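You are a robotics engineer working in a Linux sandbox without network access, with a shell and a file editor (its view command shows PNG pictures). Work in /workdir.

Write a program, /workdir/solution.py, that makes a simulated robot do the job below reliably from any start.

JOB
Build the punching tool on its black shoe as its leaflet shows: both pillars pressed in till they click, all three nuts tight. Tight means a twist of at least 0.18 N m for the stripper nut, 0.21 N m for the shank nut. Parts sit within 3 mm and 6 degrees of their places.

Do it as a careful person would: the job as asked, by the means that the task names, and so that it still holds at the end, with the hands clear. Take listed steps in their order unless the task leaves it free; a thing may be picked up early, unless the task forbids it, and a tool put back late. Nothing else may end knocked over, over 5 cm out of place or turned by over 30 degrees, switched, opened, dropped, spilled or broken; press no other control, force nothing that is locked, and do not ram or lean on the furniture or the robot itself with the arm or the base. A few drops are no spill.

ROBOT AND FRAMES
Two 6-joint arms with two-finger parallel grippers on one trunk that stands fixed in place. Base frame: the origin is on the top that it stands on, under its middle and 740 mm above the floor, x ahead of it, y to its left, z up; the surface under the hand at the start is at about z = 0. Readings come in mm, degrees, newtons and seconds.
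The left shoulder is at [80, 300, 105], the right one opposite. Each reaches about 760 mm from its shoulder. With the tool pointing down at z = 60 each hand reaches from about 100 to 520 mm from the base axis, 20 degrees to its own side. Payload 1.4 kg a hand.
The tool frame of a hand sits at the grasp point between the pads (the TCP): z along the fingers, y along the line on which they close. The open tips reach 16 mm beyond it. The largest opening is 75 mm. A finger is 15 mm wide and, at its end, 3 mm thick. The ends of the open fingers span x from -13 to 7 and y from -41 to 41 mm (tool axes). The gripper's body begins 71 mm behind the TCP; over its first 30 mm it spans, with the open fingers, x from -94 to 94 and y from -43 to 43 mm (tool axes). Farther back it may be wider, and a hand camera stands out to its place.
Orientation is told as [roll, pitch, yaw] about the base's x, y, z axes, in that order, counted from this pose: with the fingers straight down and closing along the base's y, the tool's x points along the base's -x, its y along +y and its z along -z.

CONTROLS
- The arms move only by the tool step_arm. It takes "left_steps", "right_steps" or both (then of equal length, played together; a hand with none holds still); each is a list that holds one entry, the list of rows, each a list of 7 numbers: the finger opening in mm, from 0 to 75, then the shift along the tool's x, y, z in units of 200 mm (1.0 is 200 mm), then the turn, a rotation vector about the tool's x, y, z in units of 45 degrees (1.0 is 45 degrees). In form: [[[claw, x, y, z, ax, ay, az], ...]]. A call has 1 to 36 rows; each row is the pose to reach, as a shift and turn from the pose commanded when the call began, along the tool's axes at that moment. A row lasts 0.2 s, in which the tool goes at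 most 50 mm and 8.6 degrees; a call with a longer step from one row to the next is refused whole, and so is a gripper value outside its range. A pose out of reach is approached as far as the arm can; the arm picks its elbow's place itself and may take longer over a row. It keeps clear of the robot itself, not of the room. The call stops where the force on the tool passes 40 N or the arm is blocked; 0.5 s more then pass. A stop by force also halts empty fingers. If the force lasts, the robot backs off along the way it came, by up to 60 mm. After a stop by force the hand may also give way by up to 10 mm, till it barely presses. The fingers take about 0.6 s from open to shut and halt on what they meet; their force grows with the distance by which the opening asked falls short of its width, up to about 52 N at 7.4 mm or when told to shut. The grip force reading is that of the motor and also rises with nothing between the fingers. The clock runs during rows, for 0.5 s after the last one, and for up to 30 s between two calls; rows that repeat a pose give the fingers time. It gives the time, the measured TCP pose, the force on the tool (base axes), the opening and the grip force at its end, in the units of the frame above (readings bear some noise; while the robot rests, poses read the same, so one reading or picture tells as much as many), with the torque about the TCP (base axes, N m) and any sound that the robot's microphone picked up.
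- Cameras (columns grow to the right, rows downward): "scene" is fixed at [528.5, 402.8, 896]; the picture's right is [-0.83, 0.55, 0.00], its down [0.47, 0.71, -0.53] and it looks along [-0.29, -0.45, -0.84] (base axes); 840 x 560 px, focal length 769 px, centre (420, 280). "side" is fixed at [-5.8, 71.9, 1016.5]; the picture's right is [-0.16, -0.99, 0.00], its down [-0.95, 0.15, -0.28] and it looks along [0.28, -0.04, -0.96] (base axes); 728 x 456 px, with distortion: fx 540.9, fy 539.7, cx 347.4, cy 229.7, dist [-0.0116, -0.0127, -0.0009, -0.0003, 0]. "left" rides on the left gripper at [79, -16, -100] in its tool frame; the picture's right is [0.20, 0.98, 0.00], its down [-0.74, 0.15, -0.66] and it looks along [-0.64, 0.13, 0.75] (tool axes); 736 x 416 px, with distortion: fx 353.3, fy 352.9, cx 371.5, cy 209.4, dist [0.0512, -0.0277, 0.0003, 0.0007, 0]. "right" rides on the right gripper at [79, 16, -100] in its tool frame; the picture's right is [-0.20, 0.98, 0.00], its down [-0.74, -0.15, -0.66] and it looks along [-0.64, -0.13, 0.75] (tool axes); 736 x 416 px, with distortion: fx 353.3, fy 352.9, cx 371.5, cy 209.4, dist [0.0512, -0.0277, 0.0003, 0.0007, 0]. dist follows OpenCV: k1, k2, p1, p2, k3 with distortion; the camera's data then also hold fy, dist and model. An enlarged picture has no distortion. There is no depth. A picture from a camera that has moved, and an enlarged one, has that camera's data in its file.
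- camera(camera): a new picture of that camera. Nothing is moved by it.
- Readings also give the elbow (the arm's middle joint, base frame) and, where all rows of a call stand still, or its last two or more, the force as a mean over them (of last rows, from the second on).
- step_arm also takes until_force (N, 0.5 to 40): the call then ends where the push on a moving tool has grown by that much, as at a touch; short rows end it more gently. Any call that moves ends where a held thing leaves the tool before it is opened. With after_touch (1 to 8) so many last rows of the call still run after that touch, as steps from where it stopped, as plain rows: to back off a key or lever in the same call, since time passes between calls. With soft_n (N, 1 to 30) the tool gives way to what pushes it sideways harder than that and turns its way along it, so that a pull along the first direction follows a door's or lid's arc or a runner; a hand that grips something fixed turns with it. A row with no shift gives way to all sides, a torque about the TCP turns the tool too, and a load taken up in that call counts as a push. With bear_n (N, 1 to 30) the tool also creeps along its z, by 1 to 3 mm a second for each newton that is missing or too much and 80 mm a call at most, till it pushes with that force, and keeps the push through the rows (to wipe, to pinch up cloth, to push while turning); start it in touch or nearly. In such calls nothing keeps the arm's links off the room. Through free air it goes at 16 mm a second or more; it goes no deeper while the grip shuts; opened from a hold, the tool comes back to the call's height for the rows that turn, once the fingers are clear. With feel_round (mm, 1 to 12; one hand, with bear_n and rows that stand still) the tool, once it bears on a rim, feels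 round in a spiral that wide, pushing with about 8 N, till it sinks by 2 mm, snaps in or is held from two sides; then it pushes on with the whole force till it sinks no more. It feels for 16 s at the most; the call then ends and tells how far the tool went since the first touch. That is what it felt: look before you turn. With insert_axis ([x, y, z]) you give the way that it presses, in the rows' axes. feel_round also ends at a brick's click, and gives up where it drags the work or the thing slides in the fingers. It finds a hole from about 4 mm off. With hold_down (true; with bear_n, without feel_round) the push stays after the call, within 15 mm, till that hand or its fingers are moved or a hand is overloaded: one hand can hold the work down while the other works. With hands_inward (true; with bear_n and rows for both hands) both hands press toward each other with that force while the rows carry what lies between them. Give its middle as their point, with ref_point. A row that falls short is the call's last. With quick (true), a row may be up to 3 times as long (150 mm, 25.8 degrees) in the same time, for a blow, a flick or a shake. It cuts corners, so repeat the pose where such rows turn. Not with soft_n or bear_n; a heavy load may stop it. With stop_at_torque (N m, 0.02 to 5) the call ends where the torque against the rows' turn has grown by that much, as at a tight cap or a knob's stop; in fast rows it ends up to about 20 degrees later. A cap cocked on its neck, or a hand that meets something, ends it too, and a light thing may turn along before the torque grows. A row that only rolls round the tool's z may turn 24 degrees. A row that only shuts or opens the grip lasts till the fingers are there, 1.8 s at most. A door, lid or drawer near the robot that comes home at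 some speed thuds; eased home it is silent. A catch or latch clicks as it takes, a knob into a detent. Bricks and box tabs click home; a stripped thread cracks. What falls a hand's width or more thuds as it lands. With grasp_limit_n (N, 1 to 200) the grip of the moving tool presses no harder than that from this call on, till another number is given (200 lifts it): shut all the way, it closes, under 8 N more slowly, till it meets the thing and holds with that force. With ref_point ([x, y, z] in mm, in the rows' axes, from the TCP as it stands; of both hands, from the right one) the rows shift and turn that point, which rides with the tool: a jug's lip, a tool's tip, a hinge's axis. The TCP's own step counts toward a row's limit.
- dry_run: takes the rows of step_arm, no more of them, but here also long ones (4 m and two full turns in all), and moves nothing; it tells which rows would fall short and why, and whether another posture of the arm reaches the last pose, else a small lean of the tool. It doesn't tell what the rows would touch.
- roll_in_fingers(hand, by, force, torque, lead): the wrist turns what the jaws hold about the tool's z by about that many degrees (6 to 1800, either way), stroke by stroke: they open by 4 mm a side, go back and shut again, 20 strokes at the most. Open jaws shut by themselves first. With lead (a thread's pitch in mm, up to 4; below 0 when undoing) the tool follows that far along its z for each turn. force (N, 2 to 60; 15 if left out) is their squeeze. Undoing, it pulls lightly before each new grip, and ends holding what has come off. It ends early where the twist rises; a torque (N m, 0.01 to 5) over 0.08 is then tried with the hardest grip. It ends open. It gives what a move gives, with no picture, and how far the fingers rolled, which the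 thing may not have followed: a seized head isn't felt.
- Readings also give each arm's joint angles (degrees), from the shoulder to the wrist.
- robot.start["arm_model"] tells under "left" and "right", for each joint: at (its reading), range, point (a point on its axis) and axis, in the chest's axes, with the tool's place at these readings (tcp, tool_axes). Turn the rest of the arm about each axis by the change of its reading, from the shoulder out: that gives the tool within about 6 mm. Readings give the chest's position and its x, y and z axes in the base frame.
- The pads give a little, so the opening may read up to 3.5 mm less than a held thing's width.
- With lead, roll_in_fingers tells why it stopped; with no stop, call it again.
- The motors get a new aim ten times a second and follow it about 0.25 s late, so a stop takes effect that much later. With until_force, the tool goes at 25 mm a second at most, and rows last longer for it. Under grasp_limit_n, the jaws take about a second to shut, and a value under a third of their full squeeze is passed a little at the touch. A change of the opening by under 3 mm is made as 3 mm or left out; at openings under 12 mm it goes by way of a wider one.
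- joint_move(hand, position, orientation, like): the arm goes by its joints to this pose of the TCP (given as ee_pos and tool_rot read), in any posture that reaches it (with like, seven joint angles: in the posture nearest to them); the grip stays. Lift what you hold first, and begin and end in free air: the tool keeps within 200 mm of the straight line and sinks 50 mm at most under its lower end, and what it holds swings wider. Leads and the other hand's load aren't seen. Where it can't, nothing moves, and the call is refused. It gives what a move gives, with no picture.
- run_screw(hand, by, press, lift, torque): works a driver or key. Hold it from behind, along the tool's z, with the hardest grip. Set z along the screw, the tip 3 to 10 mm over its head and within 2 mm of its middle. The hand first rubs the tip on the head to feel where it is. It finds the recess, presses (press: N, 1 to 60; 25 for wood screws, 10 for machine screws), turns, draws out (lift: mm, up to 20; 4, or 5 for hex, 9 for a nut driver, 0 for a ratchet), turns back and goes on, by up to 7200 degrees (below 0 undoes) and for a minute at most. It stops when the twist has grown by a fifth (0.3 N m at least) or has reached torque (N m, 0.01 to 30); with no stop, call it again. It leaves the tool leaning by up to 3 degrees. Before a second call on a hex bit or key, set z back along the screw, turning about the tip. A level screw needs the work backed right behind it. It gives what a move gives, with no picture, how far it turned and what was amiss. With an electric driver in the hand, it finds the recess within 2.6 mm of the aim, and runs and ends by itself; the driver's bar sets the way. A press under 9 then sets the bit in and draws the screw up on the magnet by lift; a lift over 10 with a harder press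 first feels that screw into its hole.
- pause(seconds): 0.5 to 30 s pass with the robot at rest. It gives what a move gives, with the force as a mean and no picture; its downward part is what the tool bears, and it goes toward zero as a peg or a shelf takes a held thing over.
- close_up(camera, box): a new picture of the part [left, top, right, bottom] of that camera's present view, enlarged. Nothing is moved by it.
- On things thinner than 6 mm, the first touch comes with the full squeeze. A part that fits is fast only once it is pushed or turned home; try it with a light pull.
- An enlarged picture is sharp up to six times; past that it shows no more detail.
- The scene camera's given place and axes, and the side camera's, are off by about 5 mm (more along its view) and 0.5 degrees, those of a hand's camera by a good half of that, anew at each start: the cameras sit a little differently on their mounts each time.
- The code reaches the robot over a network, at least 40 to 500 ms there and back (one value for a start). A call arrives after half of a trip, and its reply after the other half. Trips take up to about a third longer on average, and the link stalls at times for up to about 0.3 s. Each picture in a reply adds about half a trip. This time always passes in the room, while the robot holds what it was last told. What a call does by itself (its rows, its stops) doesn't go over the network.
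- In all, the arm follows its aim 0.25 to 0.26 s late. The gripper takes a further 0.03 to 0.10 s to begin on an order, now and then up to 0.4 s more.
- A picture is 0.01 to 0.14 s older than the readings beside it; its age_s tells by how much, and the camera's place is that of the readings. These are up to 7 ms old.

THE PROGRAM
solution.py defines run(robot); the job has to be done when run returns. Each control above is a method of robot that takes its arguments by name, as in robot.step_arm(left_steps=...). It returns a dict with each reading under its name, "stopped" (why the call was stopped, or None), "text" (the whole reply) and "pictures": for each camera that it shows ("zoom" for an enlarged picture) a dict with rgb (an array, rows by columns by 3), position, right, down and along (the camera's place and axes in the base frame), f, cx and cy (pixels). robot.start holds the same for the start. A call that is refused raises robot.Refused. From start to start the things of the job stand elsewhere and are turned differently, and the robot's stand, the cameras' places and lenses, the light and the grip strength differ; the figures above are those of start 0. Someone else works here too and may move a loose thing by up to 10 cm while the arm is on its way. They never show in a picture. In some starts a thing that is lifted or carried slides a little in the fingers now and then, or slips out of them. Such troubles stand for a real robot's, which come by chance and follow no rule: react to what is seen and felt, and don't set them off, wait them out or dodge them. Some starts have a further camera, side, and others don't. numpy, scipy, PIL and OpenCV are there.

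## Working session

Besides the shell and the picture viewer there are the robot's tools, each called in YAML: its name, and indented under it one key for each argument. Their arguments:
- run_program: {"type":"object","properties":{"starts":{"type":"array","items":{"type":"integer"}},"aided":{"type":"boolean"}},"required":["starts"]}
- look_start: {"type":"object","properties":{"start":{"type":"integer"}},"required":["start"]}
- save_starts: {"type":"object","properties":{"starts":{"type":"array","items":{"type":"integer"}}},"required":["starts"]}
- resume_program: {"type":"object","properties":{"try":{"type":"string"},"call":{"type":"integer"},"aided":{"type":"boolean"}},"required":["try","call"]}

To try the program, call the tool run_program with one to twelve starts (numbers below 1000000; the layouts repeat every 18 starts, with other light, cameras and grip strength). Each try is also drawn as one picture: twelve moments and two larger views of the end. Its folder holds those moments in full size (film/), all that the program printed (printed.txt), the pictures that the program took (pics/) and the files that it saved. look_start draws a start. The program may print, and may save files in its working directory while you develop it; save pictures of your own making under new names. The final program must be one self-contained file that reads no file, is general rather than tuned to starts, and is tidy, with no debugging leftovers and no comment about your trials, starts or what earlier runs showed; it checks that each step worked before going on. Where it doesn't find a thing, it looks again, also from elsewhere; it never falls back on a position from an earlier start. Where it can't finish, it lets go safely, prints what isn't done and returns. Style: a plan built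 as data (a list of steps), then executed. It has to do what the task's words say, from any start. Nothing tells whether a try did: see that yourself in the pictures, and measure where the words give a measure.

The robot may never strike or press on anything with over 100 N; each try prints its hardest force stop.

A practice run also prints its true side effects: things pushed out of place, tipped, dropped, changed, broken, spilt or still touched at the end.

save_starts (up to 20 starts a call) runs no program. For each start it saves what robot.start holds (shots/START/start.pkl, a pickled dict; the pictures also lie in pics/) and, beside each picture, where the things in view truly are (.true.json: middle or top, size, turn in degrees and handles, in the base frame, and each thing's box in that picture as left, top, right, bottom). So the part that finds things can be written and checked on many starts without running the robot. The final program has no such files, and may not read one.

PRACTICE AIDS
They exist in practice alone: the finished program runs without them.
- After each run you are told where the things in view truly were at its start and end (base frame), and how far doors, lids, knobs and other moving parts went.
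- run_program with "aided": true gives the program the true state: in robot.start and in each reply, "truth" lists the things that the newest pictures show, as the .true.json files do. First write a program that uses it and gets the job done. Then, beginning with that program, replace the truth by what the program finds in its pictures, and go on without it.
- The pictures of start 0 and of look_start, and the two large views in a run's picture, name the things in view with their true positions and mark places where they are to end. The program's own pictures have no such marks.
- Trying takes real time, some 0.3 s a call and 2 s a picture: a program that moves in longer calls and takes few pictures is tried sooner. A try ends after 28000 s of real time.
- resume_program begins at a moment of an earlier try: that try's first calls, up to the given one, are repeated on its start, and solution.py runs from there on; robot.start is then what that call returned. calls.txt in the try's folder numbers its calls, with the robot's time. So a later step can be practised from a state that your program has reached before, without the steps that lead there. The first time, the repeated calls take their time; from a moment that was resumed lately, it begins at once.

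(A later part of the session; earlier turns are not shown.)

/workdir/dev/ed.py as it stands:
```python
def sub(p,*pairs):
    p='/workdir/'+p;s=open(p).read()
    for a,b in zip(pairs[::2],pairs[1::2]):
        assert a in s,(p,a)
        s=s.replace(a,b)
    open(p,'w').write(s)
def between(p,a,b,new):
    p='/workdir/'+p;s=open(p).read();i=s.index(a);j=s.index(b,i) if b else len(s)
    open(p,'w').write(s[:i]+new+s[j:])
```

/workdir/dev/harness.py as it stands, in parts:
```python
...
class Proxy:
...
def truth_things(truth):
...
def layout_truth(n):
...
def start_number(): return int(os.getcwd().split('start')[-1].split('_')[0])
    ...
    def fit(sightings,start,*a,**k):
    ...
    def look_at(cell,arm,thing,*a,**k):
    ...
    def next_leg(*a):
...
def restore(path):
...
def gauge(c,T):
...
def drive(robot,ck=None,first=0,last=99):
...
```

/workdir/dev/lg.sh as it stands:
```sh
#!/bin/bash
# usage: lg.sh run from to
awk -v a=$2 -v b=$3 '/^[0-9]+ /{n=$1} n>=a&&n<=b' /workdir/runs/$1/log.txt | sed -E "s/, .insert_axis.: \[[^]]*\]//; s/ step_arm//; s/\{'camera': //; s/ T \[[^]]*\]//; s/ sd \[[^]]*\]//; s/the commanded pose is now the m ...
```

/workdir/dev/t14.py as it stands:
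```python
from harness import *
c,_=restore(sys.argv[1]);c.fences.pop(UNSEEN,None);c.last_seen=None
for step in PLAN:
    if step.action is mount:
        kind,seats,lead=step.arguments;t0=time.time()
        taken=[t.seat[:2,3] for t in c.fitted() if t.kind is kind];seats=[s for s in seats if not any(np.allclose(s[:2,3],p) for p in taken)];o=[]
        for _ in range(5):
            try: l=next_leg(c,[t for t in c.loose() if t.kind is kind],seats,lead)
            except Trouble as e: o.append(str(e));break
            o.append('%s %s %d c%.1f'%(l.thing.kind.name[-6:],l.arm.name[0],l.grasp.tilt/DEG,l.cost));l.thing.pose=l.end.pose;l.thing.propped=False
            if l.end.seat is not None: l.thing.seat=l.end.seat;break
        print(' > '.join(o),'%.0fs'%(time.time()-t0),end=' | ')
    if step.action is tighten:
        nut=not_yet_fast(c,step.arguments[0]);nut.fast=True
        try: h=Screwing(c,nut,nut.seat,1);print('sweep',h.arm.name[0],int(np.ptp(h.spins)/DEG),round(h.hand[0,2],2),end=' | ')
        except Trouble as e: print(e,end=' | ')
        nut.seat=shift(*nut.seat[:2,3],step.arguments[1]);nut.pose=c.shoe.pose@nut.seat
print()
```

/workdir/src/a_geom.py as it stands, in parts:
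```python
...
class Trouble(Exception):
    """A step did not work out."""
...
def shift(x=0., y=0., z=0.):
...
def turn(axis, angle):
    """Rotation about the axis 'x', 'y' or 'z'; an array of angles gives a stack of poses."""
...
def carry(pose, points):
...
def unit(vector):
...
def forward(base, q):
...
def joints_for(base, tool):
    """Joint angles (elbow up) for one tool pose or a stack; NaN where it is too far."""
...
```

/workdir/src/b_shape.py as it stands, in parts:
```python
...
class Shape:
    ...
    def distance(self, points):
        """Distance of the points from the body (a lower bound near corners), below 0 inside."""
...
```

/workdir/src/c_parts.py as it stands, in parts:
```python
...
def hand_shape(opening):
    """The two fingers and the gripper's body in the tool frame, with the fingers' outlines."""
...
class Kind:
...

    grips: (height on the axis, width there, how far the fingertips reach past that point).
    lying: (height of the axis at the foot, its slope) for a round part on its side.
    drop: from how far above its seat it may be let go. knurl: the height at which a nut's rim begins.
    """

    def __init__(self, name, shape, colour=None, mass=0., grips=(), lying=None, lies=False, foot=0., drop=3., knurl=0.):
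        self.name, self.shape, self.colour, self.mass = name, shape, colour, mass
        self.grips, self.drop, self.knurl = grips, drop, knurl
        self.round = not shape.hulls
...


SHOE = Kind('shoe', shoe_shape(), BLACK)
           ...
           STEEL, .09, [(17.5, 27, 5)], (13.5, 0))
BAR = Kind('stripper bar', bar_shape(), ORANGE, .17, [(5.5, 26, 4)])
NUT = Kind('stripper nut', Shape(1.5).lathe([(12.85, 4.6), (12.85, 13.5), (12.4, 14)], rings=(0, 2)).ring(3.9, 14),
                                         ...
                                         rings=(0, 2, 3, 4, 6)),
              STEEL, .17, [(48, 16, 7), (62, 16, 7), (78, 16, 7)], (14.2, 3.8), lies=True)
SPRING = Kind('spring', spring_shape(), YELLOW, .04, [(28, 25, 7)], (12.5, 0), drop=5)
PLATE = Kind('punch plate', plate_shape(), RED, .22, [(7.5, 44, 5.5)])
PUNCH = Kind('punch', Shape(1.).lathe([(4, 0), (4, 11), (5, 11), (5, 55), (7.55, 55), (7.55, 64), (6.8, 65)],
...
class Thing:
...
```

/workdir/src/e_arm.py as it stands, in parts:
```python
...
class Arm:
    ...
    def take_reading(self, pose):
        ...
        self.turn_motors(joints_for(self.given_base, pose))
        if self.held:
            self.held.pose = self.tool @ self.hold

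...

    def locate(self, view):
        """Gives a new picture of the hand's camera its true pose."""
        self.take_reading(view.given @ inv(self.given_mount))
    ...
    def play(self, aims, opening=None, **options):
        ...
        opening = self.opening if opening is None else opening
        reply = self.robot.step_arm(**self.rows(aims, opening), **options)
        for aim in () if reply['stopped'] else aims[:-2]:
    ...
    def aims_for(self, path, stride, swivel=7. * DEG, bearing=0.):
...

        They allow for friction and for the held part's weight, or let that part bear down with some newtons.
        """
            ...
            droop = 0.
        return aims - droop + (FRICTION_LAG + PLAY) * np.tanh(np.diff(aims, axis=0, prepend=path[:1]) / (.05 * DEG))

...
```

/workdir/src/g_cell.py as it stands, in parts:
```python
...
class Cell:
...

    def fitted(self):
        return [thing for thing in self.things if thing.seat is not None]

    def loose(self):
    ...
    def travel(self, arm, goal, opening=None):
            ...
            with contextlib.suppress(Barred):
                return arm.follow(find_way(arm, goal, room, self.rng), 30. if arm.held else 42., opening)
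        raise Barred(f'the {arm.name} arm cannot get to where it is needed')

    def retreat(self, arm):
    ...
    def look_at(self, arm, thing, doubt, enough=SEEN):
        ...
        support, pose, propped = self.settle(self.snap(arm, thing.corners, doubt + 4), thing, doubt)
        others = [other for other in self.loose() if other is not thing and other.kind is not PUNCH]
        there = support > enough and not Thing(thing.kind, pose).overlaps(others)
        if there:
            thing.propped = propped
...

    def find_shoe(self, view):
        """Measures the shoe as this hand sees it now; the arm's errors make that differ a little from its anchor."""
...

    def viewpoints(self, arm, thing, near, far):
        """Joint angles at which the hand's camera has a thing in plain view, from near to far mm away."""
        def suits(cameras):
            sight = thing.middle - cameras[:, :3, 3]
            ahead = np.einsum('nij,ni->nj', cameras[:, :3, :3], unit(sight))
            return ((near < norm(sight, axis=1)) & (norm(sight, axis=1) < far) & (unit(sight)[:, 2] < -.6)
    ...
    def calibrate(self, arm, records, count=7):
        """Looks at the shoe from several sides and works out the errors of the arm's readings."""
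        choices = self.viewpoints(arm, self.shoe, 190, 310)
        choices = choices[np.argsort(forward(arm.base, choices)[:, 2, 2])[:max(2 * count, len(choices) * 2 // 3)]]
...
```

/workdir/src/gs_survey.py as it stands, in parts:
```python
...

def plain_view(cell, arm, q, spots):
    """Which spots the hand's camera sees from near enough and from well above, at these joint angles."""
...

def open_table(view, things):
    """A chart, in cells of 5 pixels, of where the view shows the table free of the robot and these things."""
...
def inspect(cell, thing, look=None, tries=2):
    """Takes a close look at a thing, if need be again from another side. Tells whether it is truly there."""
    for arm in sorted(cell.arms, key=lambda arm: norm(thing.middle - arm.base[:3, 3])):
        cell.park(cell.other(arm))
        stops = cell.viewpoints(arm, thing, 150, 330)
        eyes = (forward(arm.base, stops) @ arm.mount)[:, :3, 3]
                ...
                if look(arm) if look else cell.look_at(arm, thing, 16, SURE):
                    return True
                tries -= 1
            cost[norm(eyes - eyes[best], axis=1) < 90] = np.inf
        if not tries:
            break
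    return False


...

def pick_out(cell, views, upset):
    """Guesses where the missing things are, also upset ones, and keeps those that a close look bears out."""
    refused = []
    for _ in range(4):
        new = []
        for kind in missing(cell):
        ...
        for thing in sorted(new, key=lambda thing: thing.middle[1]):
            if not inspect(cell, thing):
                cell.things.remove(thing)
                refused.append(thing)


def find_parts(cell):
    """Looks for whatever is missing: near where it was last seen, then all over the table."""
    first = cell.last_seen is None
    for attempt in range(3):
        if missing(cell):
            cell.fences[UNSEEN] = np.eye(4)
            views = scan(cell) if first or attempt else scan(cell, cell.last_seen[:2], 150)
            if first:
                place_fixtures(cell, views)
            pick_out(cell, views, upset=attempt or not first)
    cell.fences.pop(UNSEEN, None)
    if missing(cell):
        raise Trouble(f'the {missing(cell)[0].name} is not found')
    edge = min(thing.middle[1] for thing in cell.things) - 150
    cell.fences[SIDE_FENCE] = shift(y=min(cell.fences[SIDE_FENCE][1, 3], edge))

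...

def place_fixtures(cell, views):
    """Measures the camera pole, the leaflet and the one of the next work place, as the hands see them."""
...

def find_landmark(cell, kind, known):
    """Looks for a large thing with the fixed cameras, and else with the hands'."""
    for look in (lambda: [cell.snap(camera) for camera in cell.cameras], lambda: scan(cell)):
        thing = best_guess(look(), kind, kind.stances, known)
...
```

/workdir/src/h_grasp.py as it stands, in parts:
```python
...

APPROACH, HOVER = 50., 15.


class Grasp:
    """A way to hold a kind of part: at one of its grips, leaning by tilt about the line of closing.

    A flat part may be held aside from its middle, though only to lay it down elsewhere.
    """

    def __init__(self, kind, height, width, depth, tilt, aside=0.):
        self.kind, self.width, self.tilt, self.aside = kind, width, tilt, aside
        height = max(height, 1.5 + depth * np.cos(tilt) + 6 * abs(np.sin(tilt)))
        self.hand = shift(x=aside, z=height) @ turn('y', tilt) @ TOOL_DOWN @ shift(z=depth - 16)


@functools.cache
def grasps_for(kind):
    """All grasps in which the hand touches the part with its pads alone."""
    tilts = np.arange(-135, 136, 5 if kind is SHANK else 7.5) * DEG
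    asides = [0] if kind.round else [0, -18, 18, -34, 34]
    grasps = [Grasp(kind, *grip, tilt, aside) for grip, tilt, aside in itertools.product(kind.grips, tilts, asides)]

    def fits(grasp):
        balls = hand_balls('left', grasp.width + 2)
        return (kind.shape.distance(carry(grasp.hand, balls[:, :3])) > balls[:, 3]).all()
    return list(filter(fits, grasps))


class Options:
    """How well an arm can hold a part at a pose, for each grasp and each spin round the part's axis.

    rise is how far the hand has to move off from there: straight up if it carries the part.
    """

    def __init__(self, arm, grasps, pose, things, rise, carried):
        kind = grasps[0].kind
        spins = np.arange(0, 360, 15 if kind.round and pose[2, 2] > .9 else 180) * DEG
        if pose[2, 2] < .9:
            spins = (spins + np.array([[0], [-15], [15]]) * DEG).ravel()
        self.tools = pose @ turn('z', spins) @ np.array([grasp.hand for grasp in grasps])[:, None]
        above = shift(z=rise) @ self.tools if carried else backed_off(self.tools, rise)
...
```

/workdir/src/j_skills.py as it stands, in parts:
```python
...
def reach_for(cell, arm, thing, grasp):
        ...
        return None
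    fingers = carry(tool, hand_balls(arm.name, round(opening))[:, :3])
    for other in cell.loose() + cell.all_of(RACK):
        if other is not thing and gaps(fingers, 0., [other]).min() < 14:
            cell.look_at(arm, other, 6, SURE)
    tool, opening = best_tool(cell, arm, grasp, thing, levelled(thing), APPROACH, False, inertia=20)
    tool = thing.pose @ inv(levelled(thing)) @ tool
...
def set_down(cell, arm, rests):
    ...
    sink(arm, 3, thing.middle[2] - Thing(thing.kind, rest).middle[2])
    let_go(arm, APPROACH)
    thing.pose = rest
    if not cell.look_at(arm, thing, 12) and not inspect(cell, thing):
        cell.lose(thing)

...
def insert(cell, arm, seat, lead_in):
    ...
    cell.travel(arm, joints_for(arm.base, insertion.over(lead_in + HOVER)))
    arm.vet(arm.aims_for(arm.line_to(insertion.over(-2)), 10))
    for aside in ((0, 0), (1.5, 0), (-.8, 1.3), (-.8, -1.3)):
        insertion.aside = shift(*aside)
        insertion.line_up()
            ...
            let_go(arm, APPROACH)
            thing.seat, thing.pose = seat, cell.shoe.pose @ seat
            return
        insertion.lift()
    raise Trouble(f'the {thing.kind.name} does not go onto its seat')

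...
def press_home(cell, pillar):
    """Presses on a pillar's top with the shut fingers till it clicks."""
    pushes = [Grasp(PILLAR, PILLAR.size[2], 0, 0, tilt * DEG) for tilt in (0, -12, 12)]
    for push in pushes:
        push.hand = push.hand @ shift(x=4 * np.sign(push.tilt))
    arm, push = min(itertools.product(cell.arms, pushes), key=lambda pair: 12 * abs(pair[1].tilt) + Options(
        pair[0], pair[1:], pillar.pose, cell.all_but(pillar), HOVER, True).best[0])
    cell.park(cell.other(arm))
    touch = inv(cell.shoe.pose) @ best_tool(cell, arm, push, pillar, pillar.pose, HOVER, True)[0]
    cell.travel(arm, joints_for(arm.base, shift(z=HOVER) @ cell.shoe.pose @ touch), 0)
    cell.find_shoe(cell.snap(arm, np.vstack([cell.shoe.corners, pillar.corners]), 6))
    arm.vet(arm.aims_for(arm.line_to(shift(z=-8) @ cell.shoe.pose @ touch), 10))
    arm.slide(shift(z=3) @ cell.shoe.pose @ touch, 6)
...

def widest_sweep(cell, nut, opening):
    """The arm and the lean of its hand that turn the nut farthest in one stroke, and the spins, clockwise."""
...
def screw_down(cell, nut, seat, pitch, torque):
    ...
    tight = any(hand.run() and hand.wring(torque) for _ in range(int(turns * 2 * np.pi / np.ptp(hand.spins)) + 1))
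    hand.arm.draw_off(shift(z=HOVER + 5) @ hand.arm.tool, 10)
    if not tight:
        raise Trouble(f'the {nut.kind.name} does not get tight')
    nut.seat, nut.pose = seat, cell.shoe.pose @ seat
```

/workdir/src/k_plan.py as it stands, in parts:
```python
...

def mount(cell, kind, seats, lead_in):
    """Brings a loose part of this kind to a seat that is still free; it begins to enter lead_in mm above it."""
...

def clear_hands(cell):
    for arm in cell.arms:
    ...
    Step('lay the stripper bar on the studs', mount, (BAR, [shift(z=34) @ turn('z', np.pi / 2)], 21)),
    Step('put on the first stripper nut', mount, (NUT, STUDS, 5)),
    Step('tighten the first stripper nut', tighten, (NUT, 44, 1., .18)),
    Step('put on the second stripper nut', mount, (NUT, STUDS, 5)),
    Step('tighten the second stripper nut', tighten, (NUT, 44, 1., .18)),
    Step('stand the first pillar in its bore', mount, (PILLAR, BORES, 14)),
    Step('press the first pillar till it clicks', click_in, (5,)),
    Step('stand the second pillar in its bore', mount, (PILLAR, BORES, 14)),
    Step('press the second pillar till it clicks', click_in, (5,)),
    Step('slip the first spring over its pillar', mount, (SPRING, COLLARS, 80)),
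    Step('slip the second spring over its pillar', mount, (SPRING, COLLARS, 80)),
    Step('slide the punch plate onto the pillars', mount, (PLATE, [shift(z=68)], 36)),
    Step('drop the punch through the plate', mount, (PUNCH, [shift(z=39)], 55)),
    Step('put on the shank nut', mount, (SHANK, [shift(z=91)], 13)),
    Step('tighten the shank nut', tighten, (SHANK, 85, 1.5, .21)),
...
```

```bash
cd /workdir; cp -r src /tmp/src_040; cat > /tmp/e.py <<'E'
from ed import *
sub('src/c_parts.py',
'''    lying: (height of the axis at the foot, its slope) for a round part on its side.
''','''    asides: how far from the first grip a long part may also be held, though only to lay it down elsewhere.
    lying: (height of the axis at the foot, its slope) for a round part on its side.
''',
'''    def __init__(self, name, shape, colour=None, mass=0., grips=(), lying=None, lies=False, foot=0., drop=3., knurl=0.):
''','''    def __init__(self, name, shape, colour=None, mass=0., grips=(), lying=None, asides=(), lies=False,
                 foot=0., drop=3., knurl=0.):
''',
"self.grips, self.drop, self.knurl = grips, drop, knurl","self.grips, self.asides, self.drop, self.knurl = grips, asides, drop, knurl",
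"[(5.5, 26, 4)])","[(5.5, 26, 4)], asides=(-34, -18, 18, 34))",
"[(7.5, 44, 5.5)])","[(7.5, 44, 5.5)], asides=(-34, -18, 18, 34))",
"(14.2, 3.8), lies=True)","(14.2, 3.8), asides=(-42, -20, 40), lies=True)")
between('src/h_grasp.py','APPROACH, HOVER',None,'''APPROACH, HOVER = 50., 15.
# How the open fingers may come round a part: their opening beyond its width, and their offset from its middle.
# With the last two a fingertip rolls a lying part out of its way.
ENTRIES = [(20, 0), (13, 0), (8, 0), (8, -3), (8, 3), (8, -5), (8, 5)]


class Grasp:
    """A way to hold a kind of part: at one of its grips or aside from it, leaning about the line of closing."""

    def __init__(self, kind, height, width, depth, tilt, aside=0.):
        self.kind, self.width, self.tilt, self.aside = kind, width, tilt, aside
        along, across = (aside, 0) if kind.round else (0, aside)
        height = max(height + along, 1.5 + depth * np.cos(tilt) + 6 * abs(np.sin(tilt)))
        self.hand = shift(x=across, z=height) @ turn('y', tilt) @ TOOL_DOWN @ shift(z=depth - 16)


@functools.cache
def grasps_for(kind):
    """All grasps in which the hand touches the part with its pads alone."""
    tilts = np.arange(-135, 136, 5 if kind is SHANK else 7.5) * DEG
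    holds = [(grip, 0) for grip in kind.grips] + [(kind.grips[0], aside) for aside in kind.asides]
    grasps = [Grasp(kind, *grip, tilt, aside) for (grip, aside), tilt in itertools.product(holds, tilts)]

    def fits(grasp):
        balls = hand_balls('left', grasp.width + 2)
        return (kind.shape.distance(carry(grasp.hand, balls[:, :3])) > balls[:, 3]).all()
    return list(filter(fits, grasps))


def crowding(arm, q, opening, offset, things):
    """What the nearness of other things costs, for pairs of joint angles and the hand offset along its closing."""
    centres, radii = body_balls(arm, q, opening)
    centres += offset * forward(arm.base, q)[..., None, :3, 1]
    gap, floor = gaps(centres, radii, things), centres[..., 2] - radii
    fingers = gap[..., radii < 6].min((0, 2))
    body = np.minimum(gap, floor)[..., radii > 6].min((0, 2))
    cost = 4 * np.exp(-fingers.clip(0) / 2.5) + 4 * np.exp(-body.clip(0) / 7)
    return np.where((fingers > .3) & (body > 2) & (floor.min((0, 2)) > .2), cost, np.inf)


class Options:
    """How well an arm can hold a part at a pose, for each grasp and each spin round the part's axis.

    rise is how far the hand has to move off from there: straight up if it carries the part.
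    """

    def __init__(self, arm, grasps, pose, things, rise, carried):
        upright = pose[2, 2] > .9
        spins = np.arange(0, 360, 15 if grasps[0].kind.round and upright else 180) * DEG
        if not upright:
            spins = (spins + np.array([[0], [-15], [15]]) * DEG).ravel()
        tools = pose @ turn('z', spins) @ np.array([grasp.hand for grasp in grasps])[:, None]
        q = joints_for(arm.base, np.array([tools, shift(z=rise) @ tools if carried else backed_off(tools, rise)]))
        spare = arm.spare(q).min(0)
        within_reach = (spare > 2 * DEG) & (tools[..., 2, 2] < -.1)
        widths = np.array([[grasp.width] for grasp in grasps])
        entries = np.array([(9, 0)] if carried else ENTRIES[:-2] if upright else ENTRIES)
        costs = np.full((len(entries), *spare.shape), np.inf)
        for (cost, (play, offset)), width in itertools.product(zip(costs, entries), np.unique(widths)):
            least = 8 / play + offset ** 2 / 3
            live = within_reach & (widths == width) & (costs.min(0) > least)
            if live.any():
                cost[live] = least + crowding(arm, q[:, live], width + play, offset, things)
        play, offset = np.moveaxis(entries[costs.argmin(0)], -1, 0)
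        self.tools, self.opening = tools @ shift(y=offset), widths + play
        self.cost = (costs.min(0) + 3 * np.exp(-spare.clip(0) / (6 * DEG)) + 2 * (1 + tools[..., 2, 2])
                     + 12 * tools[..., 2, 1] ** 2 + 6 * (1 + (tools @ arm.mount)[..., 2, 2]) ** 2)
        self.best = self.cost.min(1)
''')
sub('src/g_cell.py',
'''        others = [other for other in self.loose() if other is not thing and other.kind is not PUNCH]
        there = support > enough and not Thing(thing.kind, pose).overlaps(others)
''','''        others = [other for other in self.things if other is not thing and other.seat is None
                  and other.kind not in (SHOE, RACK if thing.kind is PUNCH else PUNCH)]
        there = support > enough and not Thing(thing.kind, pose).overlaps(others)
''',
'''    def viewpoints(self, arm, thing, near, far):
        """Joint angles at which the hand's camera has a thing in plain view, from near to far mm away."""
        def suits(cameras):
            sight = thing.middle - cameras[:, :3, 3]
''','''    def viewpoints(self, arm, point, near, far):
        """Joint angles at which the hand's camera has a point in plain view, from near to far mm away."""
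        def suits(cameras):
            sight = point - cameras[:, :3, 3]
''',
"self.viewpoints(arm, self.shoe, 190, 310)","self.viewpoints(arm, self.shoe.middle, 190, 310)")
between('src/gs_survey.py','def plain_view','def open_table','''def plain_view(cell, lens, spots):
    """Which spots a camera sees from near enough, from well above and past the known things."""
    back, sight = inv(lens.pose), lens.pose[:3, 3] - spots
    screens = [(thing.kind.shape, back @ thing.pose, 10. if thing.kind.size[2] > 99 else 4.) for thing in cell.things]
    near = (norm(sight, axis=1) < 500) & (unit(sight)[:, 2] > .6)
    near[near] = lens.shows(carry(back, spots[near]), screens, border=45)
    return near


def hidden_spots(cell, pitch, views=()):
    """Places on the table at which a part could lie without showing plainly in these views."""
    spots = zone_grid(pitch) + 10 * UP
    spots = spots[gaps(spots, 0., cell.things) > 8]
    for view in views:
        spots = spots[~plain_view(cell, view, spots)]
    return spots


def scan(cell, spots):
    """Views from a tour on which the hands' cameras get to see these spots."""
    views = []
    for arm in cell.arms:
        own = spots[(spots[:, 1] > -30) == (arm.name == 'left')]

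        def suits(cameras):
            eyes, sights = cameras[:, :3, 3], cameras[:, :3, :3] @ unit(np.array([0, -.25, 1]))
            aims = eyes - sights * eyes[:, 2:] / sights[:, 2:].clip(None, -.1)
            return (eyes[:, 2] > 220) & (eyes[:, 2] < 420) & (sights[:, 2] < -.75) & (KDTree(own).query(aims)[0] < 60)

        if len(own) > 2:
            cell.park(cell.other(arm))
            stops = cell.lookouts(arm, suits)
            seen = np.array([plain_view(cell, arm.lens_at(q), own) for q in stops]).reshape(len(stops), len(own))
            while seen.sum(1).max(initial=0) > 2:
                best = np.argmax(seen.sum(1) / (3 + abs(stops - arm.joints).max(1)))
                with contextlib.suppress(NoWay):
                    cell.travel(arm, stops[best])
                    views.append(cell.snap(arm))
                    seen &= ~seen[best]
                seen[best] = False
    return views


''')
sub('src/e_arm.py','''    def locate(self, view):
''','''    def lens_at(self, q):
        """The hand's camera as it would stand at these joint angles."""
        lens = copy.copy(self.lens)
        lens.pose = forward(self.base, q) @ self.mount
        lens.screens = [(hand_shape(round(self.width)), inv(self.mount), 6.)]
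        return lens

    def locate(self, view):
''')
sub('src/gs_survey.py',"cell.viewpoints(arm, thing, 150, 330)","cell.viewpoints(arm, thing.middle, 150, 330)",
'''def pick_out(cell, views, upset):''','''def pick_out(cell, views, upset, refused):''',
'''    refused = []
    for _ in range(4):
        new = []''','''    for _ in range(4):
        new = []''',
"lambda: scan(cell)):","lambda: scan(cell, hidden_spots(cell, 28))):")
between('src/gs_survey.py','def find_parts','    cell.fences.pop(UNSEEN','''def find_parts(cell):
    """Looks for whatever is missing: near where it was last seen, all over the table, and behind other things."""
    first = cell.last_seen is None
    for upset in (not first, True):
        earlier, refused = [], []
        for pitch, reach in [(22, 150)] * (not first) + [(28, None), (14, None)]:
            if missing(cell):
                cell.fences[UNSEEN] = np.eye(4)
                spots = hidden_spots(cell, pitch, earlier)
                views = scan(cell, spots[norm(spots[:, :2] - cell.last_seen[:2], axis=1) < reach] if reach else spots)
                if first and not earlier:
                    place_fixtures(cell, views)
                pick_out(cell, views, upset, refused)
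                earlier += views
''')
between('src/gs_survey.py','def place_fixtures','def find_landmark','''def place_next_leaflet(cell, views):
    """Where the views show the leaflet of the next work place, the gap beside it is opened to the arms."""
    (x, y), fits = cell.all_of(LEAFLET)[0].pose[:2, 3], []
    for view, along in itertools.product(views, range(470, 780, 30)):
        trial = Thing(LEAFLET, shift(x + 10, y + along))
        pose, covariance, support = cell.match([view], trial, [30, 30, 1, 1e-3, 1e-3, .02], 30)
        if support > SURE and covariance[1, 1] < 4:
            fits.append(((support - .4) * len(view.outline(LEAFLET.shape, inv(view.pose) @ pose)[0]), pose))
    if fits:
        cell.things.append(Thing(LEAFLET, levelled(Thing(LEAFLET, max(fits, key=lambda fit: fit[0])[1]))))
        del cell.fences[BACKDROP]


def place_fixtures(cell, views):
    """Measures the camera pole and the leaflets as the hands see them."""
    for thing in cell.all_of(LEAFLET)[:1] + cell.all_of(POLE):
        thing.pose = cell.match(views, thing, [12, 12, 7, 1e-3, 1e-3, .02], 0)[0]
        thing.pose = levelled(thing)
    arm, (x, y) = cell.arms[0], cell.all_of(LEAFLET)[0].pose[:2, 3]
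    cell.fences[WALL] = shift(x + LEAFLET.size[0])
    if BACKDROP in cell.fences:
        place_next_leaflet(cell, views)
    for stop in cell.viewpoints(arm, np.array([x + 30, y + 420, 50]), 280, 440)[:5]:
        if BACKDROP in cell.fences:
            with contextlib.suppress(NoWay):
                cell.park(cell.other(arm))
                cell.travel(arm, stop)
                place_next_leaflet(cell, [cell.snap(arm)])


''')
E
dev/py /tmp/e.py; cd dev; ls ../runs/040_start{58,61,63}/ck | tr '\n' ' '; time ./py t14.py '040_start58/ck/0486*'
```

```text
../runs/040_start58/ck: 0056_s01.pkl 0144_s02.pkl 0175_s03.pkl 0207_s04.pkl 0232_s05.pkl 0284_s06.pkl 0296_trouble.pkl 0341_s07.pkl 0391_s08.pkl 0426_s09.pkl 0440_s10.pkl 0486_trouble.pkl 0490_trouble.pkl 0512_trouble.pkl 0516_trouble.pkl 0518_trouble.pkl  ../runs/040_start61/ck: 0056_s01.pkl 0231_s02.pkl 0263_s03.pkl 0291_s04.pkl 0316_s05.pkl 0369_s06.pkl 0396_s07.pkl 0449_s08.pkl 0508_s09.pkl 0525_s10.pkl 0525_trouble.pkl 0529_trouble.pkl 0591_trouble.pkl 0595_trouble.pkl 0597_trouble.pkl  ../runs/040_start63/ck: 0056_s01.pkl 0138_s02.pkl 0160_trouble.pkl 0164_trouble.pkl 0201_trouble.pkl 0205_trouble.pkl 0207_trouble.pkl Traceback (most recent call last):
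  File "/workdir/dev/t14.py", line 8, in <module>
    try: l=next_leg(c,[t for t in c.loose() if t.kind is kind],seats,lead)
           ~~~~~~~~^^^^^^^^^^^^^^^^^^^^^^^^^^^^^^^^^^^^^^^^^^^^^^^^^^^^^^^
  File "/workdir/src/i_route.py", line 75, in next_leg
    return first_leg(cell, things, seats, lead_in)
  File "/workdir/src/i_route.py", line 60, in first_leg
    best = min(ways, key=cost)
ValueError: min() iterable argument is empty

real	0m1.187s
user	0m0.641s
sys	0m0.183s
```

```bash
cd /workdir/runs; for d in 039_* 040_*; do echo $d $(awk '/^STEP/{s=$2} /heard/{match($0,/heard: [^|]*/); h=substr($0,RSTART+7,RLENGTH-7); b=""; if (match($0,/bear_n.: [0-9]+/)) b=substr($0,RSTART+9,RLENGTH-9); printf "%s:%s(%s) ", s,h,b}' $d/log.txt); done
```

```text
039_start56 9:snap(20) 11:snap(25)
039_start57
040_start58 9:snap(20)
040_start59 9:snap(25) 11:snap(30)
040_start60 9:snap(25) 11:snap(20)
040_start61 9:snap(25)
040_start62 9:snap(20) 11:snap(30)
040_start63
```

```bash
cd /workdir/runs; for d in 040_start59 040_start62; do awk '/^STEP/{s=$2} (s==11||s==9) && /bear_n/' $d/log.txt | sed -E "s/, .insert_axis.: \[[^]]*\]//; s/ step_arm//; s/ T \[[^]]*\]//; s/the commanded pose is now the measured one//" | cut -c1-220; done
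```

```text
417 left t 606.3 rows 7 {'bear_n': 8} [345.6, 27.3, 118.3] [-1.0, -1.1, 72.5] F [2.1, -2.0, 7.5] w 0.0 26.4  
418 left t 608.3 rows 7 {'bear_n': 14} [346.8, 25.9, 117.3] [-2.7, 0.4, 72.5] F [-0.5, 0.4, 11.5] w 0.0 26.6  
419 left t 610.2 rows 7 {'bear_n': 20} [346.6, 25.3, 116.2] [-4.0, 1.7, 72.4] F [-0.7, 2.5, 16.7] w 0.0 26.6  
420 left t 612.2 rows 7 {'bear_n': 25} [343.1, 29.1, 114.1] [-4.0, 2.4, 72.5] F [-2.5, 5.6, 23.1] w 0.0 26.0  heard: snap
486 left t 677.2 rows 7 {'bear_n': 8} [237.6, 38.5, 123.3] [0.0, 3.3, -167.7] F [-0.1, -1.3, 7.6] w 0.0 39.0  
487 left t 679.2 rows 7 {'bear_n': 14} [238.4, 38.5, 122.7] [1.3, 4.0, -167.6] F [-1.8, 0.8, 12.1] w 0.0 39.0  
488 left t 681.2 rows 7 {'bear_n': 20} [238.2, 38.6, 121.9] [3.0, 4.6, -167.6] F [-3.8, 1.6, 18.5] w 0.0 39.1  
489 left t 683.2 rows 7 {'bear_n': 25} [237.8, 38.0, 118.0] [3.7, 4.8, -167.7] F [-4.7, 1.6, 22.7] w 0.0 39.9  
490 left t 685.2 rows 7 {'bear_n': 30} [236.2, 40.4, 115.5] [3.9, 5.2, -167.8] F [-7.0, 4.2, 27.6] w 0.0 39.2  heard: snap
426 right t 738.4 rows 7 {'bear_n': 8} [234.6, -73.6, 122.6] [1.5, 0.2, -14.2] F [0.1, 1.0, 7.2] w 0.0 38.1  
427 right t 740.6 rows 7 {'bear_n': 14} [234.3, -71.2, 121.8] [3.3, 0.1, -14.2] F [0.2, -0.5, 14.4] w 0.0 37.7  
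428 right t 742.9 rows 7 {'bear_n': 20} [233.5, -73.5, 120.8] [3.9, -0.2, -14.3] F [1.8, -2.2, 19.8] w 0.0 37.5  heard: snap
493 left t 839.4 rows 7 {'bear_n': 8} [117.4, -67.9, 128.7] [-6.3, -1.2, 1.7] F [-0.1, -1.3, 7.2] w 0.0 40.0  
494 left t 841.7 rows 7 {'bear_n': 14} [116.3, -69.0, 128.2] [-7.7, -0.8, 1.6] F [0.9, 1.1, 13.4] w 0.0 39.9  
495 left t 844.0 rows 7 {'bear_n': 20} [116.4, -68.5, 127.8] [-9.0, -0.2, 1.7] F [1.3, 0.7, 20.6] w 0.0 40.1  
496 left t 846.2 rows 7 {'bear_n': 25} [116.0, -68.3, 127.2] [-10.0, -0.5, 1.7] F [1.2, 2.5, 22.2] w 0.0 40.0  
497 left t 848.5 rows 7 {'bear_n': 30} [115.7, -64.8, 120.9] [-9.8, 0.1, 1.7] F [1.4, 5.7, 27.9] w 0.0 40.3  heard: snap
```

```bash
cd /workdir; cat > /tmp/e.py <<'E'
from ed import *
between('src/e_arm.py','        if self.held:\n            middle = carry','        return aims - droop','''        point = carry(self.hold, self.held.kind.middle[None])[0] if self.held else (0, 0, 16)
        load = (self.held.kind.mass if self.held else 0.) - bearing / 9.8
        droop = gravity_torques(aims, [(5, point, load)]) / STIFFNESS
''')
sub('src/e_arm.py',"They allow for friction and for the held part's weight, or let that part bear down with some newtons.",
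"They allow for friction and a held part's weight, and let that part or the fingertips bear down with some newtons.")
between('src/j_skills.py',"    arm.vet(arm.aims_for(arm.line_to(shift(z=-8)","def widest_sweep",'''    home = joints_for(arm.base, shift(z=-2) @ cell.shoe.pose @ touch)
    pushes = np.array([arm.aims_for([home], 40, bearing=force)[-1] for force in range(0, 41, 4)])
    arm.vet(pushes)
    arm.slide(shift(z=3) @ cell.shoe.pose @ touch, 6)
    arm.heard = ''
    for reached, push in enumerate(pushes):
        reply = arm.play([push, push])
        pillar.fast = 'snap' in arm.heard
        if pillar.fast or reply['stopped'] or arm.force[2] > 34:
            break
    if not reply['stopped']:
        arm.play(pushes[reached::-1])
    arm.reset_aim()
    arm.draw_off(shift(z=HOVER) @ cell.shoe.pose @ touch, 10)
    if not pillar.fast:
        raise Trouble('the pillar does not click')


''')
sub('src/j_skills.py','''    pushes = [Grasp(PILLAR, PILLAR.size[2], 0, 0, tilt * DEG) for tilt in (0, -12, 12)]
    for push in pushes:
        push.hand = push.hand @ shift(x=4 * np.sign(push.tilt))
    arm, push = min(itertools.product(cell.arms, pushes), key=lambda pair: 12 * abs(pair[1].tilt) + Options(
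        pair[0], pair[1:], pillar.pose, cell.all_but(pillar), HOVER, True).best[0])
''','''    stances = [Grasp(PILLAR, PILLAR.size[2], 0, 0, tilt * DEG) for tilt in (0, -12, 12)]
    for stance in stances:
        stance.hand = stance.hand @ shift(x=4 * np.sign(stance.tilt))
    arm, stance = min(itertools.product(cell.arms, stances), key=lambda pair: 12 * abs(pair[1].tilt) + Options(
        pair[0], pair[1:], pillar.pose, cell.all_but(pillar), HOVER, True).best[0])
''',"best_tool(cell, arm, push, pillar,","best_tool(cell, arm, stance, pillar,",
'''    let_go(arm, APPROACH)
    thing.pose = rest
''','''    thing.pose = rest
    let_go(arm, APPROACH)
''','''            let_go(arm, APPROACH)
            thing.seat, thing.pose = seat, cell.shoe.pose @ seat
            return
''','''            thing.seat, thing.pose = seat, cell.shoe.pose @ seat
            thing.fast = thing.kind is PILLAR and 'snap' in arm.heard
            return let_go(arm, APPROACH)
''','''    arm.vet(arm.aims_for(arm.line_to(insertion.over(-2)), 10))
''','''    arm.vet(arm.aims_for(arm.line_to(insertion.over(-2)), 10))
    arm.heard = ''
''','''    hand.arm.draw_off(shift(z=HOVER + 5) @ hand.arm.tool, 10)
    if not tight:
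        raise Trouble(f'the {nut.kind.name} does not get tight')
    nut.seat, nut.pose = seat, cell.shoe.pose @ seat
''','''    if tight:
        nut.seat, nut.pose, nut.fast = seat, cell.shoe.pose @ seat, True
    hand.arm.draw_off(shift(z=HOVER + 5) @ hand.arm.tool, 10)
    if not tight:
        raise Trouble(f'the {nut.kind.name} does not get tight')
''')
between('src/k_plan.py','def mount','def clear_hands','''def confirm(cell, thing, lead_in, arm=None):
    """Looks whether a part sits on its seat, first with this arm as it stands. If not, it is loose or missing."""
    look = functools.partial(cell.check_seat, thing=thing, lead_in=lead_in, doubts=[])
    if not (arm and look(arm)) and not inspect(cell, thing, look, tries=3):
        cell.lose(thing)


def mount(cell, kind, count, seats, lead_in):
    """Brings parts of this kind to the seats till count of them sit there; they begin to enter lead_in mm higher."""
    for thing in cell.fitted(kind) if len(cell.fitted(kind)) == count else ():
        confirm(cell, thing, lead_in)
    for _ in range(15):
        taken = [thing.seat[:2, 3] for thing in cell.fitted(kind)]
        if len(taken) == count:
            return
        find_parts(cell)
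        free = [seat for seat in seats if not any(np.allclose(seat[:2, 3], place) for place in taken)]
        leg = next_leg(cell, [thing for thing in cell.loose() if thing.kind is kind], free, lead_in)
        if not take(cell, leg.arm, leg.thing, leg.grasp):
            continue
        if leg.end.seat is None:
            set_down(cell, leg.arm, [leg.end.pose])
        else:
            insert(cell, leg.arm, leg.end.seat, lead_in)
            confirm(cell, leg.thing, lead_in, leg.arm)
    raise Trouble(f'the {kind.name} does not get to its seat')


def tighten(cell, kind, height, pitch, torque):
    for nut in cell.fitted(kind):
        if not nut.fast:
            screw_down(cell, nut, shift(*nut.seat[:2, 3], height), pitch, torque)


def click_in(cell, height):
    for pillar in cell.fitted(PILLAR):
        if not pillar.fast:
            press_home(cell, pillar)
        pillar.seat = shift(*pillar.seat[:2, 3], height)
        pillar.pose = cell.shoe.pose @ pillar.seat


''')
sub('src/k_plan.py',"(DIE, [","(DIE, 1, [","(BAR, [","(BAR, 1, [","first stripper nut', mount, (NUT, ","first stripper nut', mount, (NUT, 1, ","second stripper nut', mount, (NUT, ","second stripper nut', mount, (NUT, 2, ",
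"first pillar in its bore', mount, (PILLAR, ","first pillar in its bore', mount, (PILLAR, 1, ","second pillar in its bore', mount, (PILLAR, ","second pillar in its bore', mount, (PILLAR, 2, ",
"first spring over its pillar', mount, (SPRING, ","first spring over its pillar', mount, (SPRING, 1, ","second spring over its pillar', mount, (SPRING, ","second spring over its pillar', mount, (SPRING, 2, ",
"(PLATE, [","(PLATE, 1, [","(PUNCH, [","(PUNCH, 1, [","(SHANK, [","(SHANK, 1, [")
sub('src/g_cell.py','''    def fitted(self):
        return [thing for thing in self.things if thing.seat is not None]
''','''    def fitted(self, kind=None):
        return [thing for thing in self.things if thing.seat is not None and kind in (None, thing.kind)]
''')
open('/workdir/dev/t14.py','w').write('''from harness import *
c,first=restore(sys.argv[1]);c.fences.pop(UNSEEN,None);c.last_seen=None
for step in PLAN[first:]:
    if step.action is mount:
        kind,count,seats,lead=step.arguments;t0=time.time()
        taken=[t.seat[:2,3] for t in c.fitted() if t.kind is kind];seats=[s for s in seats if not any(np.allclose(s[:2,3],p) for p in taken)];o=[]
        for _ in range(5):
            try: l=next_leg(c,[t for t in c.loose() if t.kind is kind],seats,lead)
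            except Trouble as e: o.append(str(e));break
            o.append('%s %s %d a%d c%.1f'%(l.thing.kind.name[-6:],l.arm.name[0],l.grasp.tilt/DEG,l.grasp.aside,l.cost));l.thing.pose=l.end.pose;l.thing.propped=False
            if l.end.seat is not None: l.thing.seat=l.end.seat;break
        print(' > '.join(o),'%.0fs'%(time.time()-t0),end=' | ')
    if step.action is tighten:
        nut=[n for n in c.fitted(step.arguments[0]) if not n.fast][0];nut.fast=True
        try: h=Screwing(c,nut,nut.seat,1);print('sweep',h.arm.name[0],int(np.ptp(h.spins)/DEG),round(h.hand[0,2],2),end=' | ')
        except Trouble as e: print(e,end=' | ')
        nut.seat=shift(*nut.seat[:2,3],step.arguments[1]);nut.pose=c.shoe.pose@nut.seat
print()
''')
E
dev/py /tmp/e.py; cd dev; time ./py t14.py '040_start58/ck/0486*'; ls ../runs/040_start62/ck ../runs/040_start59/ck | tr '\n' ' '
cat > /tmp/p.py <<'E'
from harness import *
c,first=restore('040_start61/ck/0525_s10*')
T=truth_things(layout_truth(7));Gg=gauge(c,T)
p=[t for t in c.loose() if t.kind is PILLAR][0];t=min([t for t in T if t.kind is PILLAR],key=lambda t:norm(t.middle-[436,153,11]));p.pose=Gg@t.pose;p.propped=False
print(p.middle,c.all_of(RACK)[0].middle,(Gg@[t for t in T if t.kind is RACK][0].pose)[:3,3])
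for dx in (0,-1.5,-3):
    p.pose=shift(dx)@Gg@t.pose;t0=time.time()
    try:
        l=next_leg(c,[p],BORES,14);o=Options(l.arm,[l.grasp],levelled(p),c.all_but(p),APPROACH,False);k=o.cost[0].argmin()
        print(dx,l.arm.name,l.grasp.tilt/DEG,l.grasp.aside,l.cost,o.opening[0,k],(inv(levelled(p))@o.tools[0,k])[:3,3],o.tools[0,k,:3,2],time.time()-t0)
    except Trouble as e: print(dx,e)
E
./py /tmp/p.py
```

```text
pillar l 105 a-42 c11.2 > pillar r 67 a0 c6.3 11s | spring r 29 a0 c2.7 1s | spring r 22 a0 c2.7 0s |  plate r 7 a0 c2.5 0s | punch l 59 a0 c7.5 0s | nk nut r -85 a0 c2.0 > nk nut r 70 a0 c5.5 8s | sweep r 239 0.0 | 
../runs/040_start59/ck: 0056_s01.pkl 0141_s02.pkl 0174_s03.pkl 0204_s04.pkl 0229_s05.pkl 0291_s06.pkl 0321_s07.pkl 0378_s08.pkl 0407_s09.pkl 0424_s10.pkl 0478_s11.pkl 0494_s12.pkl 0525_s13.pkl 0551_s14.pkl 0588_s15.pkl 0615_s16.pkl 0644_s17.pkl 0702_s18.pkl 0704_s19.pkl  ../runs/040_start62/ck: 0056_s01.pkl 0145_s02.pkl 0171_s03.pkl 0199_s04.pkl 0224_s05.pkl 0287_s06.pkl 0314_s07.pkl 0366_s08.pkl 0377_trouble.pkl 0416_s09.pkl 0432_s10.pkl 0485_s11.pkl 0501_s12.pkl 0530_s13.pkl 0558_s14.pkl 0588_s15.pkl 0615_s16.pkl 0645_s17.pkl 0698_s18.pkl 0700_s19.pkl [436.43 157.51   8.72] [402.86 150.11  17.15] [400.5  148.99  -2.03]
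0 left 97.5 -42 17.28041835820943 24 [-8.92  5.    5.36] [-0.   -0.06 -1.  ] 10.60682988166809
-1.5 left 52.5 0 6.430445138210582 35 [ 9.12  0.   68.  ] [0.01 0.55 0.83] 4.413694858551025
-3 left 52.5 0 6.430445138210582 35 [ 9.12  0.   68.  ] [0.01 0.55 0.83] 4.4424262046813965
real	0m20.794s
user	0m20.028s
sys	0m0.333s
```

```bash
cd /workdir; cat > /tmp/e.py <<'E'
from ed import *
between('src/h_grasp.py','# How the open fingers','\n\nclass Grasp','''# How the open fingers may come round a part: their opening beyond its width, their offset from its middle,
# and by how much a finger's back may brush a neighbour of a lying part.
ENTRIES = [(20, 0, 0), (13, 0, 0), (8, 0, 0), (8, -3, 0), (8, 3, 0), (8, -3, 3.5), (8, 3, 3.5)]
''')
sub('src/h_grasp.py',"def crowding(arm, q, opening, offset, things):","def crowding(arm, q, things, opening, offset, brush):",
"(fingers > .3)","(fingers > .3 - brush)",
"[(9, 0)] if carried","[(9, 0, 0)] if carried",
"for (cost, (play, offset)), width in","for (cost, (play, offset, brush)), width in",
"least = 8 / play + offset ** 2 / 3","least = 8 / play + abs(offset) + 3 * brush",
"crowding(arm, q[:, live], width + play, offset, things)","crowding(arm, q[:, live], things, width + play, offset, brush)",
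"cost = 4 * np.exp(-fingers.clip(0) / 2.5) +","cost = 4 * np.exp(-fingers.clip(0) / 2.5) - fingers.clip(-9, 0) +",
"play, offset = np.moveaxis","play, offset, _ = np.moveaxis")
sub('src/g_cell.py','''    def find_shoe(self, view):''','''    def look_round(self, arm, thing, points):
        """Measures a part's neighbours that are near these points, from where the hand has just seen the part."""
        for other in self.loose() + self.all_of(RACK):
            if other is not thing and gaps(points, 0., [other]).min() < 14:
                self.look_at(arm, other, 6, SURE)

    def find_shoe(self, view):''')
sub('src/j_skills.py','''    fingers = carry(tool, hand_balls(arm.name, round(opening))[:, :3])
    for other in cell.loose() + cell.all_of(RACK):
        if other is not thing and gaps(fingers, 0., [other]).min() < 14:
            cell.look_at(arm, other, 6, SURE)
''','''    cell.look_round(arm, thing, carry(tool, hand_balls(arm.name, round(opening))[:, :3]))
''')
sub('src/gs_survey.py','''        if not inspect(cell, thing):
            cell.lose(thing)
    if cell.last_seen''','''        arm = inspect(cell, thing)
        if arm:
            cell.look_round(arm, thing, thing.corners)
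        else:
            cell.lose(thing)
    if cell.last_seen''','''Tells whether it is truly there."""''','''Gives the arm that saw it, or None."""''',
'''SURE):
                    return True
''','''SURE):
                    return arm
''','''        if not tries:
            break
    return False
''','''        if not tries:
            return None
''')
E
dev/py /tmp/e.py; cd dev; ./py /tmp/p.py; cat > /workdir/solution.py <<'E'
import sys;sys.path.insert(0,'/workdir/dev')
from harness import *
def run(robot):
    n=start_number()
    if n==62: drive(robot,ck='040_start62/ck/*_s11.pkl',last=12)
    if n==59: drive(robot,ck='040_start59/ck/*_s11.pkl',last=12)
E
```

```text
[436.43 157.51   8.72] [402.86 150.11  17.15] [400.5  148.99  -2.03]
0 left 97.5 -42 24.706736700761326 24.0 [-8.92  3.    5.36] [-0.   -0.06 -1.  ] 10.49560022354126
-1.5 left 97.5 -42 25.08762804053473 24.0 [-8.92  3.    5.36] [-0.   -0.06 -1.  ] 10.543223142623901
-3 left 105.0 -42 27.475512944040858 24.0 [-8.69  3.    3.67] [-0.   -0.19 -0.98] 10.42802119255066
```

resume_program:
  try: "040_start62"
  call: 485

```text
start 62: the program ran to its end; ended at 849 s after 17 calls; force stops 0; side effects: none; picture: runs/042_start62/film.png
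truly, at the start (base frame, mm): die shoe middle [179.0, -61.0, 28.0], turned 167.0 degrees; die spring middle [93.0, 140.0, 22.0], turned 170.0 degrees; die spring middle [347.0, 89.0, 22.0], turned 7.0 degrees; round die middle [385.0, 13.0, 11.0], turned 112.0 degrees; stripper bar middle [308.0, -41.0, 5.0], turned 179.0 degrees; punch plate middle [268.0, -247.0, 13.0], turned -49.0 degrees; round punch middle [400.0, 145.0, 37.0], turned -90.0 degrees; guide pillar middle [388.0, -51.0, 11.0], turned -138.0 degrees; stripper nut middle [149.0, -333.0, 7.0], turned 104.0 degrees; guide pillar middle [278.0, 136.0, 11.0], turned 92.0 degrees; stripper nut middle [461.0, -247.0, 7.0], turned 16.0 degrees; shank nut middle [492.0, -318.0, 15.0], turned 19.0 degrees; round stone middle [384.0, 322.0, 10.0], turned -90.0 degrees; hexagon stone middle [386.0, 378.0, 9.0], turned -76.0 degrees; small round stone middle [332.0, 350.0, 9.0], turned -90.0 degrees; hexagon stone middle [278.0, 320.0, 9.0], turned -50.0 degrees
truly, at the end (base frame, mm): die shoe middle [179.0, -61.0, 28.0], turned 167.0 degrees; die spring middle [93.0, 140.0, 22.0], turned 170.0 degrees; die spring middle [347.0, 89.0, 22.0], turned 7.0 degrees; round die middle [179.0, -61.0, 21.0], turned -36.0 degrees; stripper bar middle [179.0, -60.0, 39.0], turned 167.0 degrees; punch plate middle [268.0, -247.0, 13.0], turned -49.0 degrees; round punch middle [400.0, 145.0, 37.0], turned -90.0 degrees; guide pillar middle [125.0, -48.0, 55.0], turned 77.0 degrees; stripper nut middle [172.0, -90.0, 51.0], turned 67.0 degrees; guide pillar middle [232.0, -74.0, 55.0], turned 55.0 degrees; stripper nut middle [186.0, -32.0, 51.0], turned 56.0 degrees; shank nut middle [492.0, -318.0, 15.0],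 turned 19.0 degrees; hexagon stone middle [278.0, 320.0, 9.0], turned -50.0 degrees
DONE t 849.2 real 29
```

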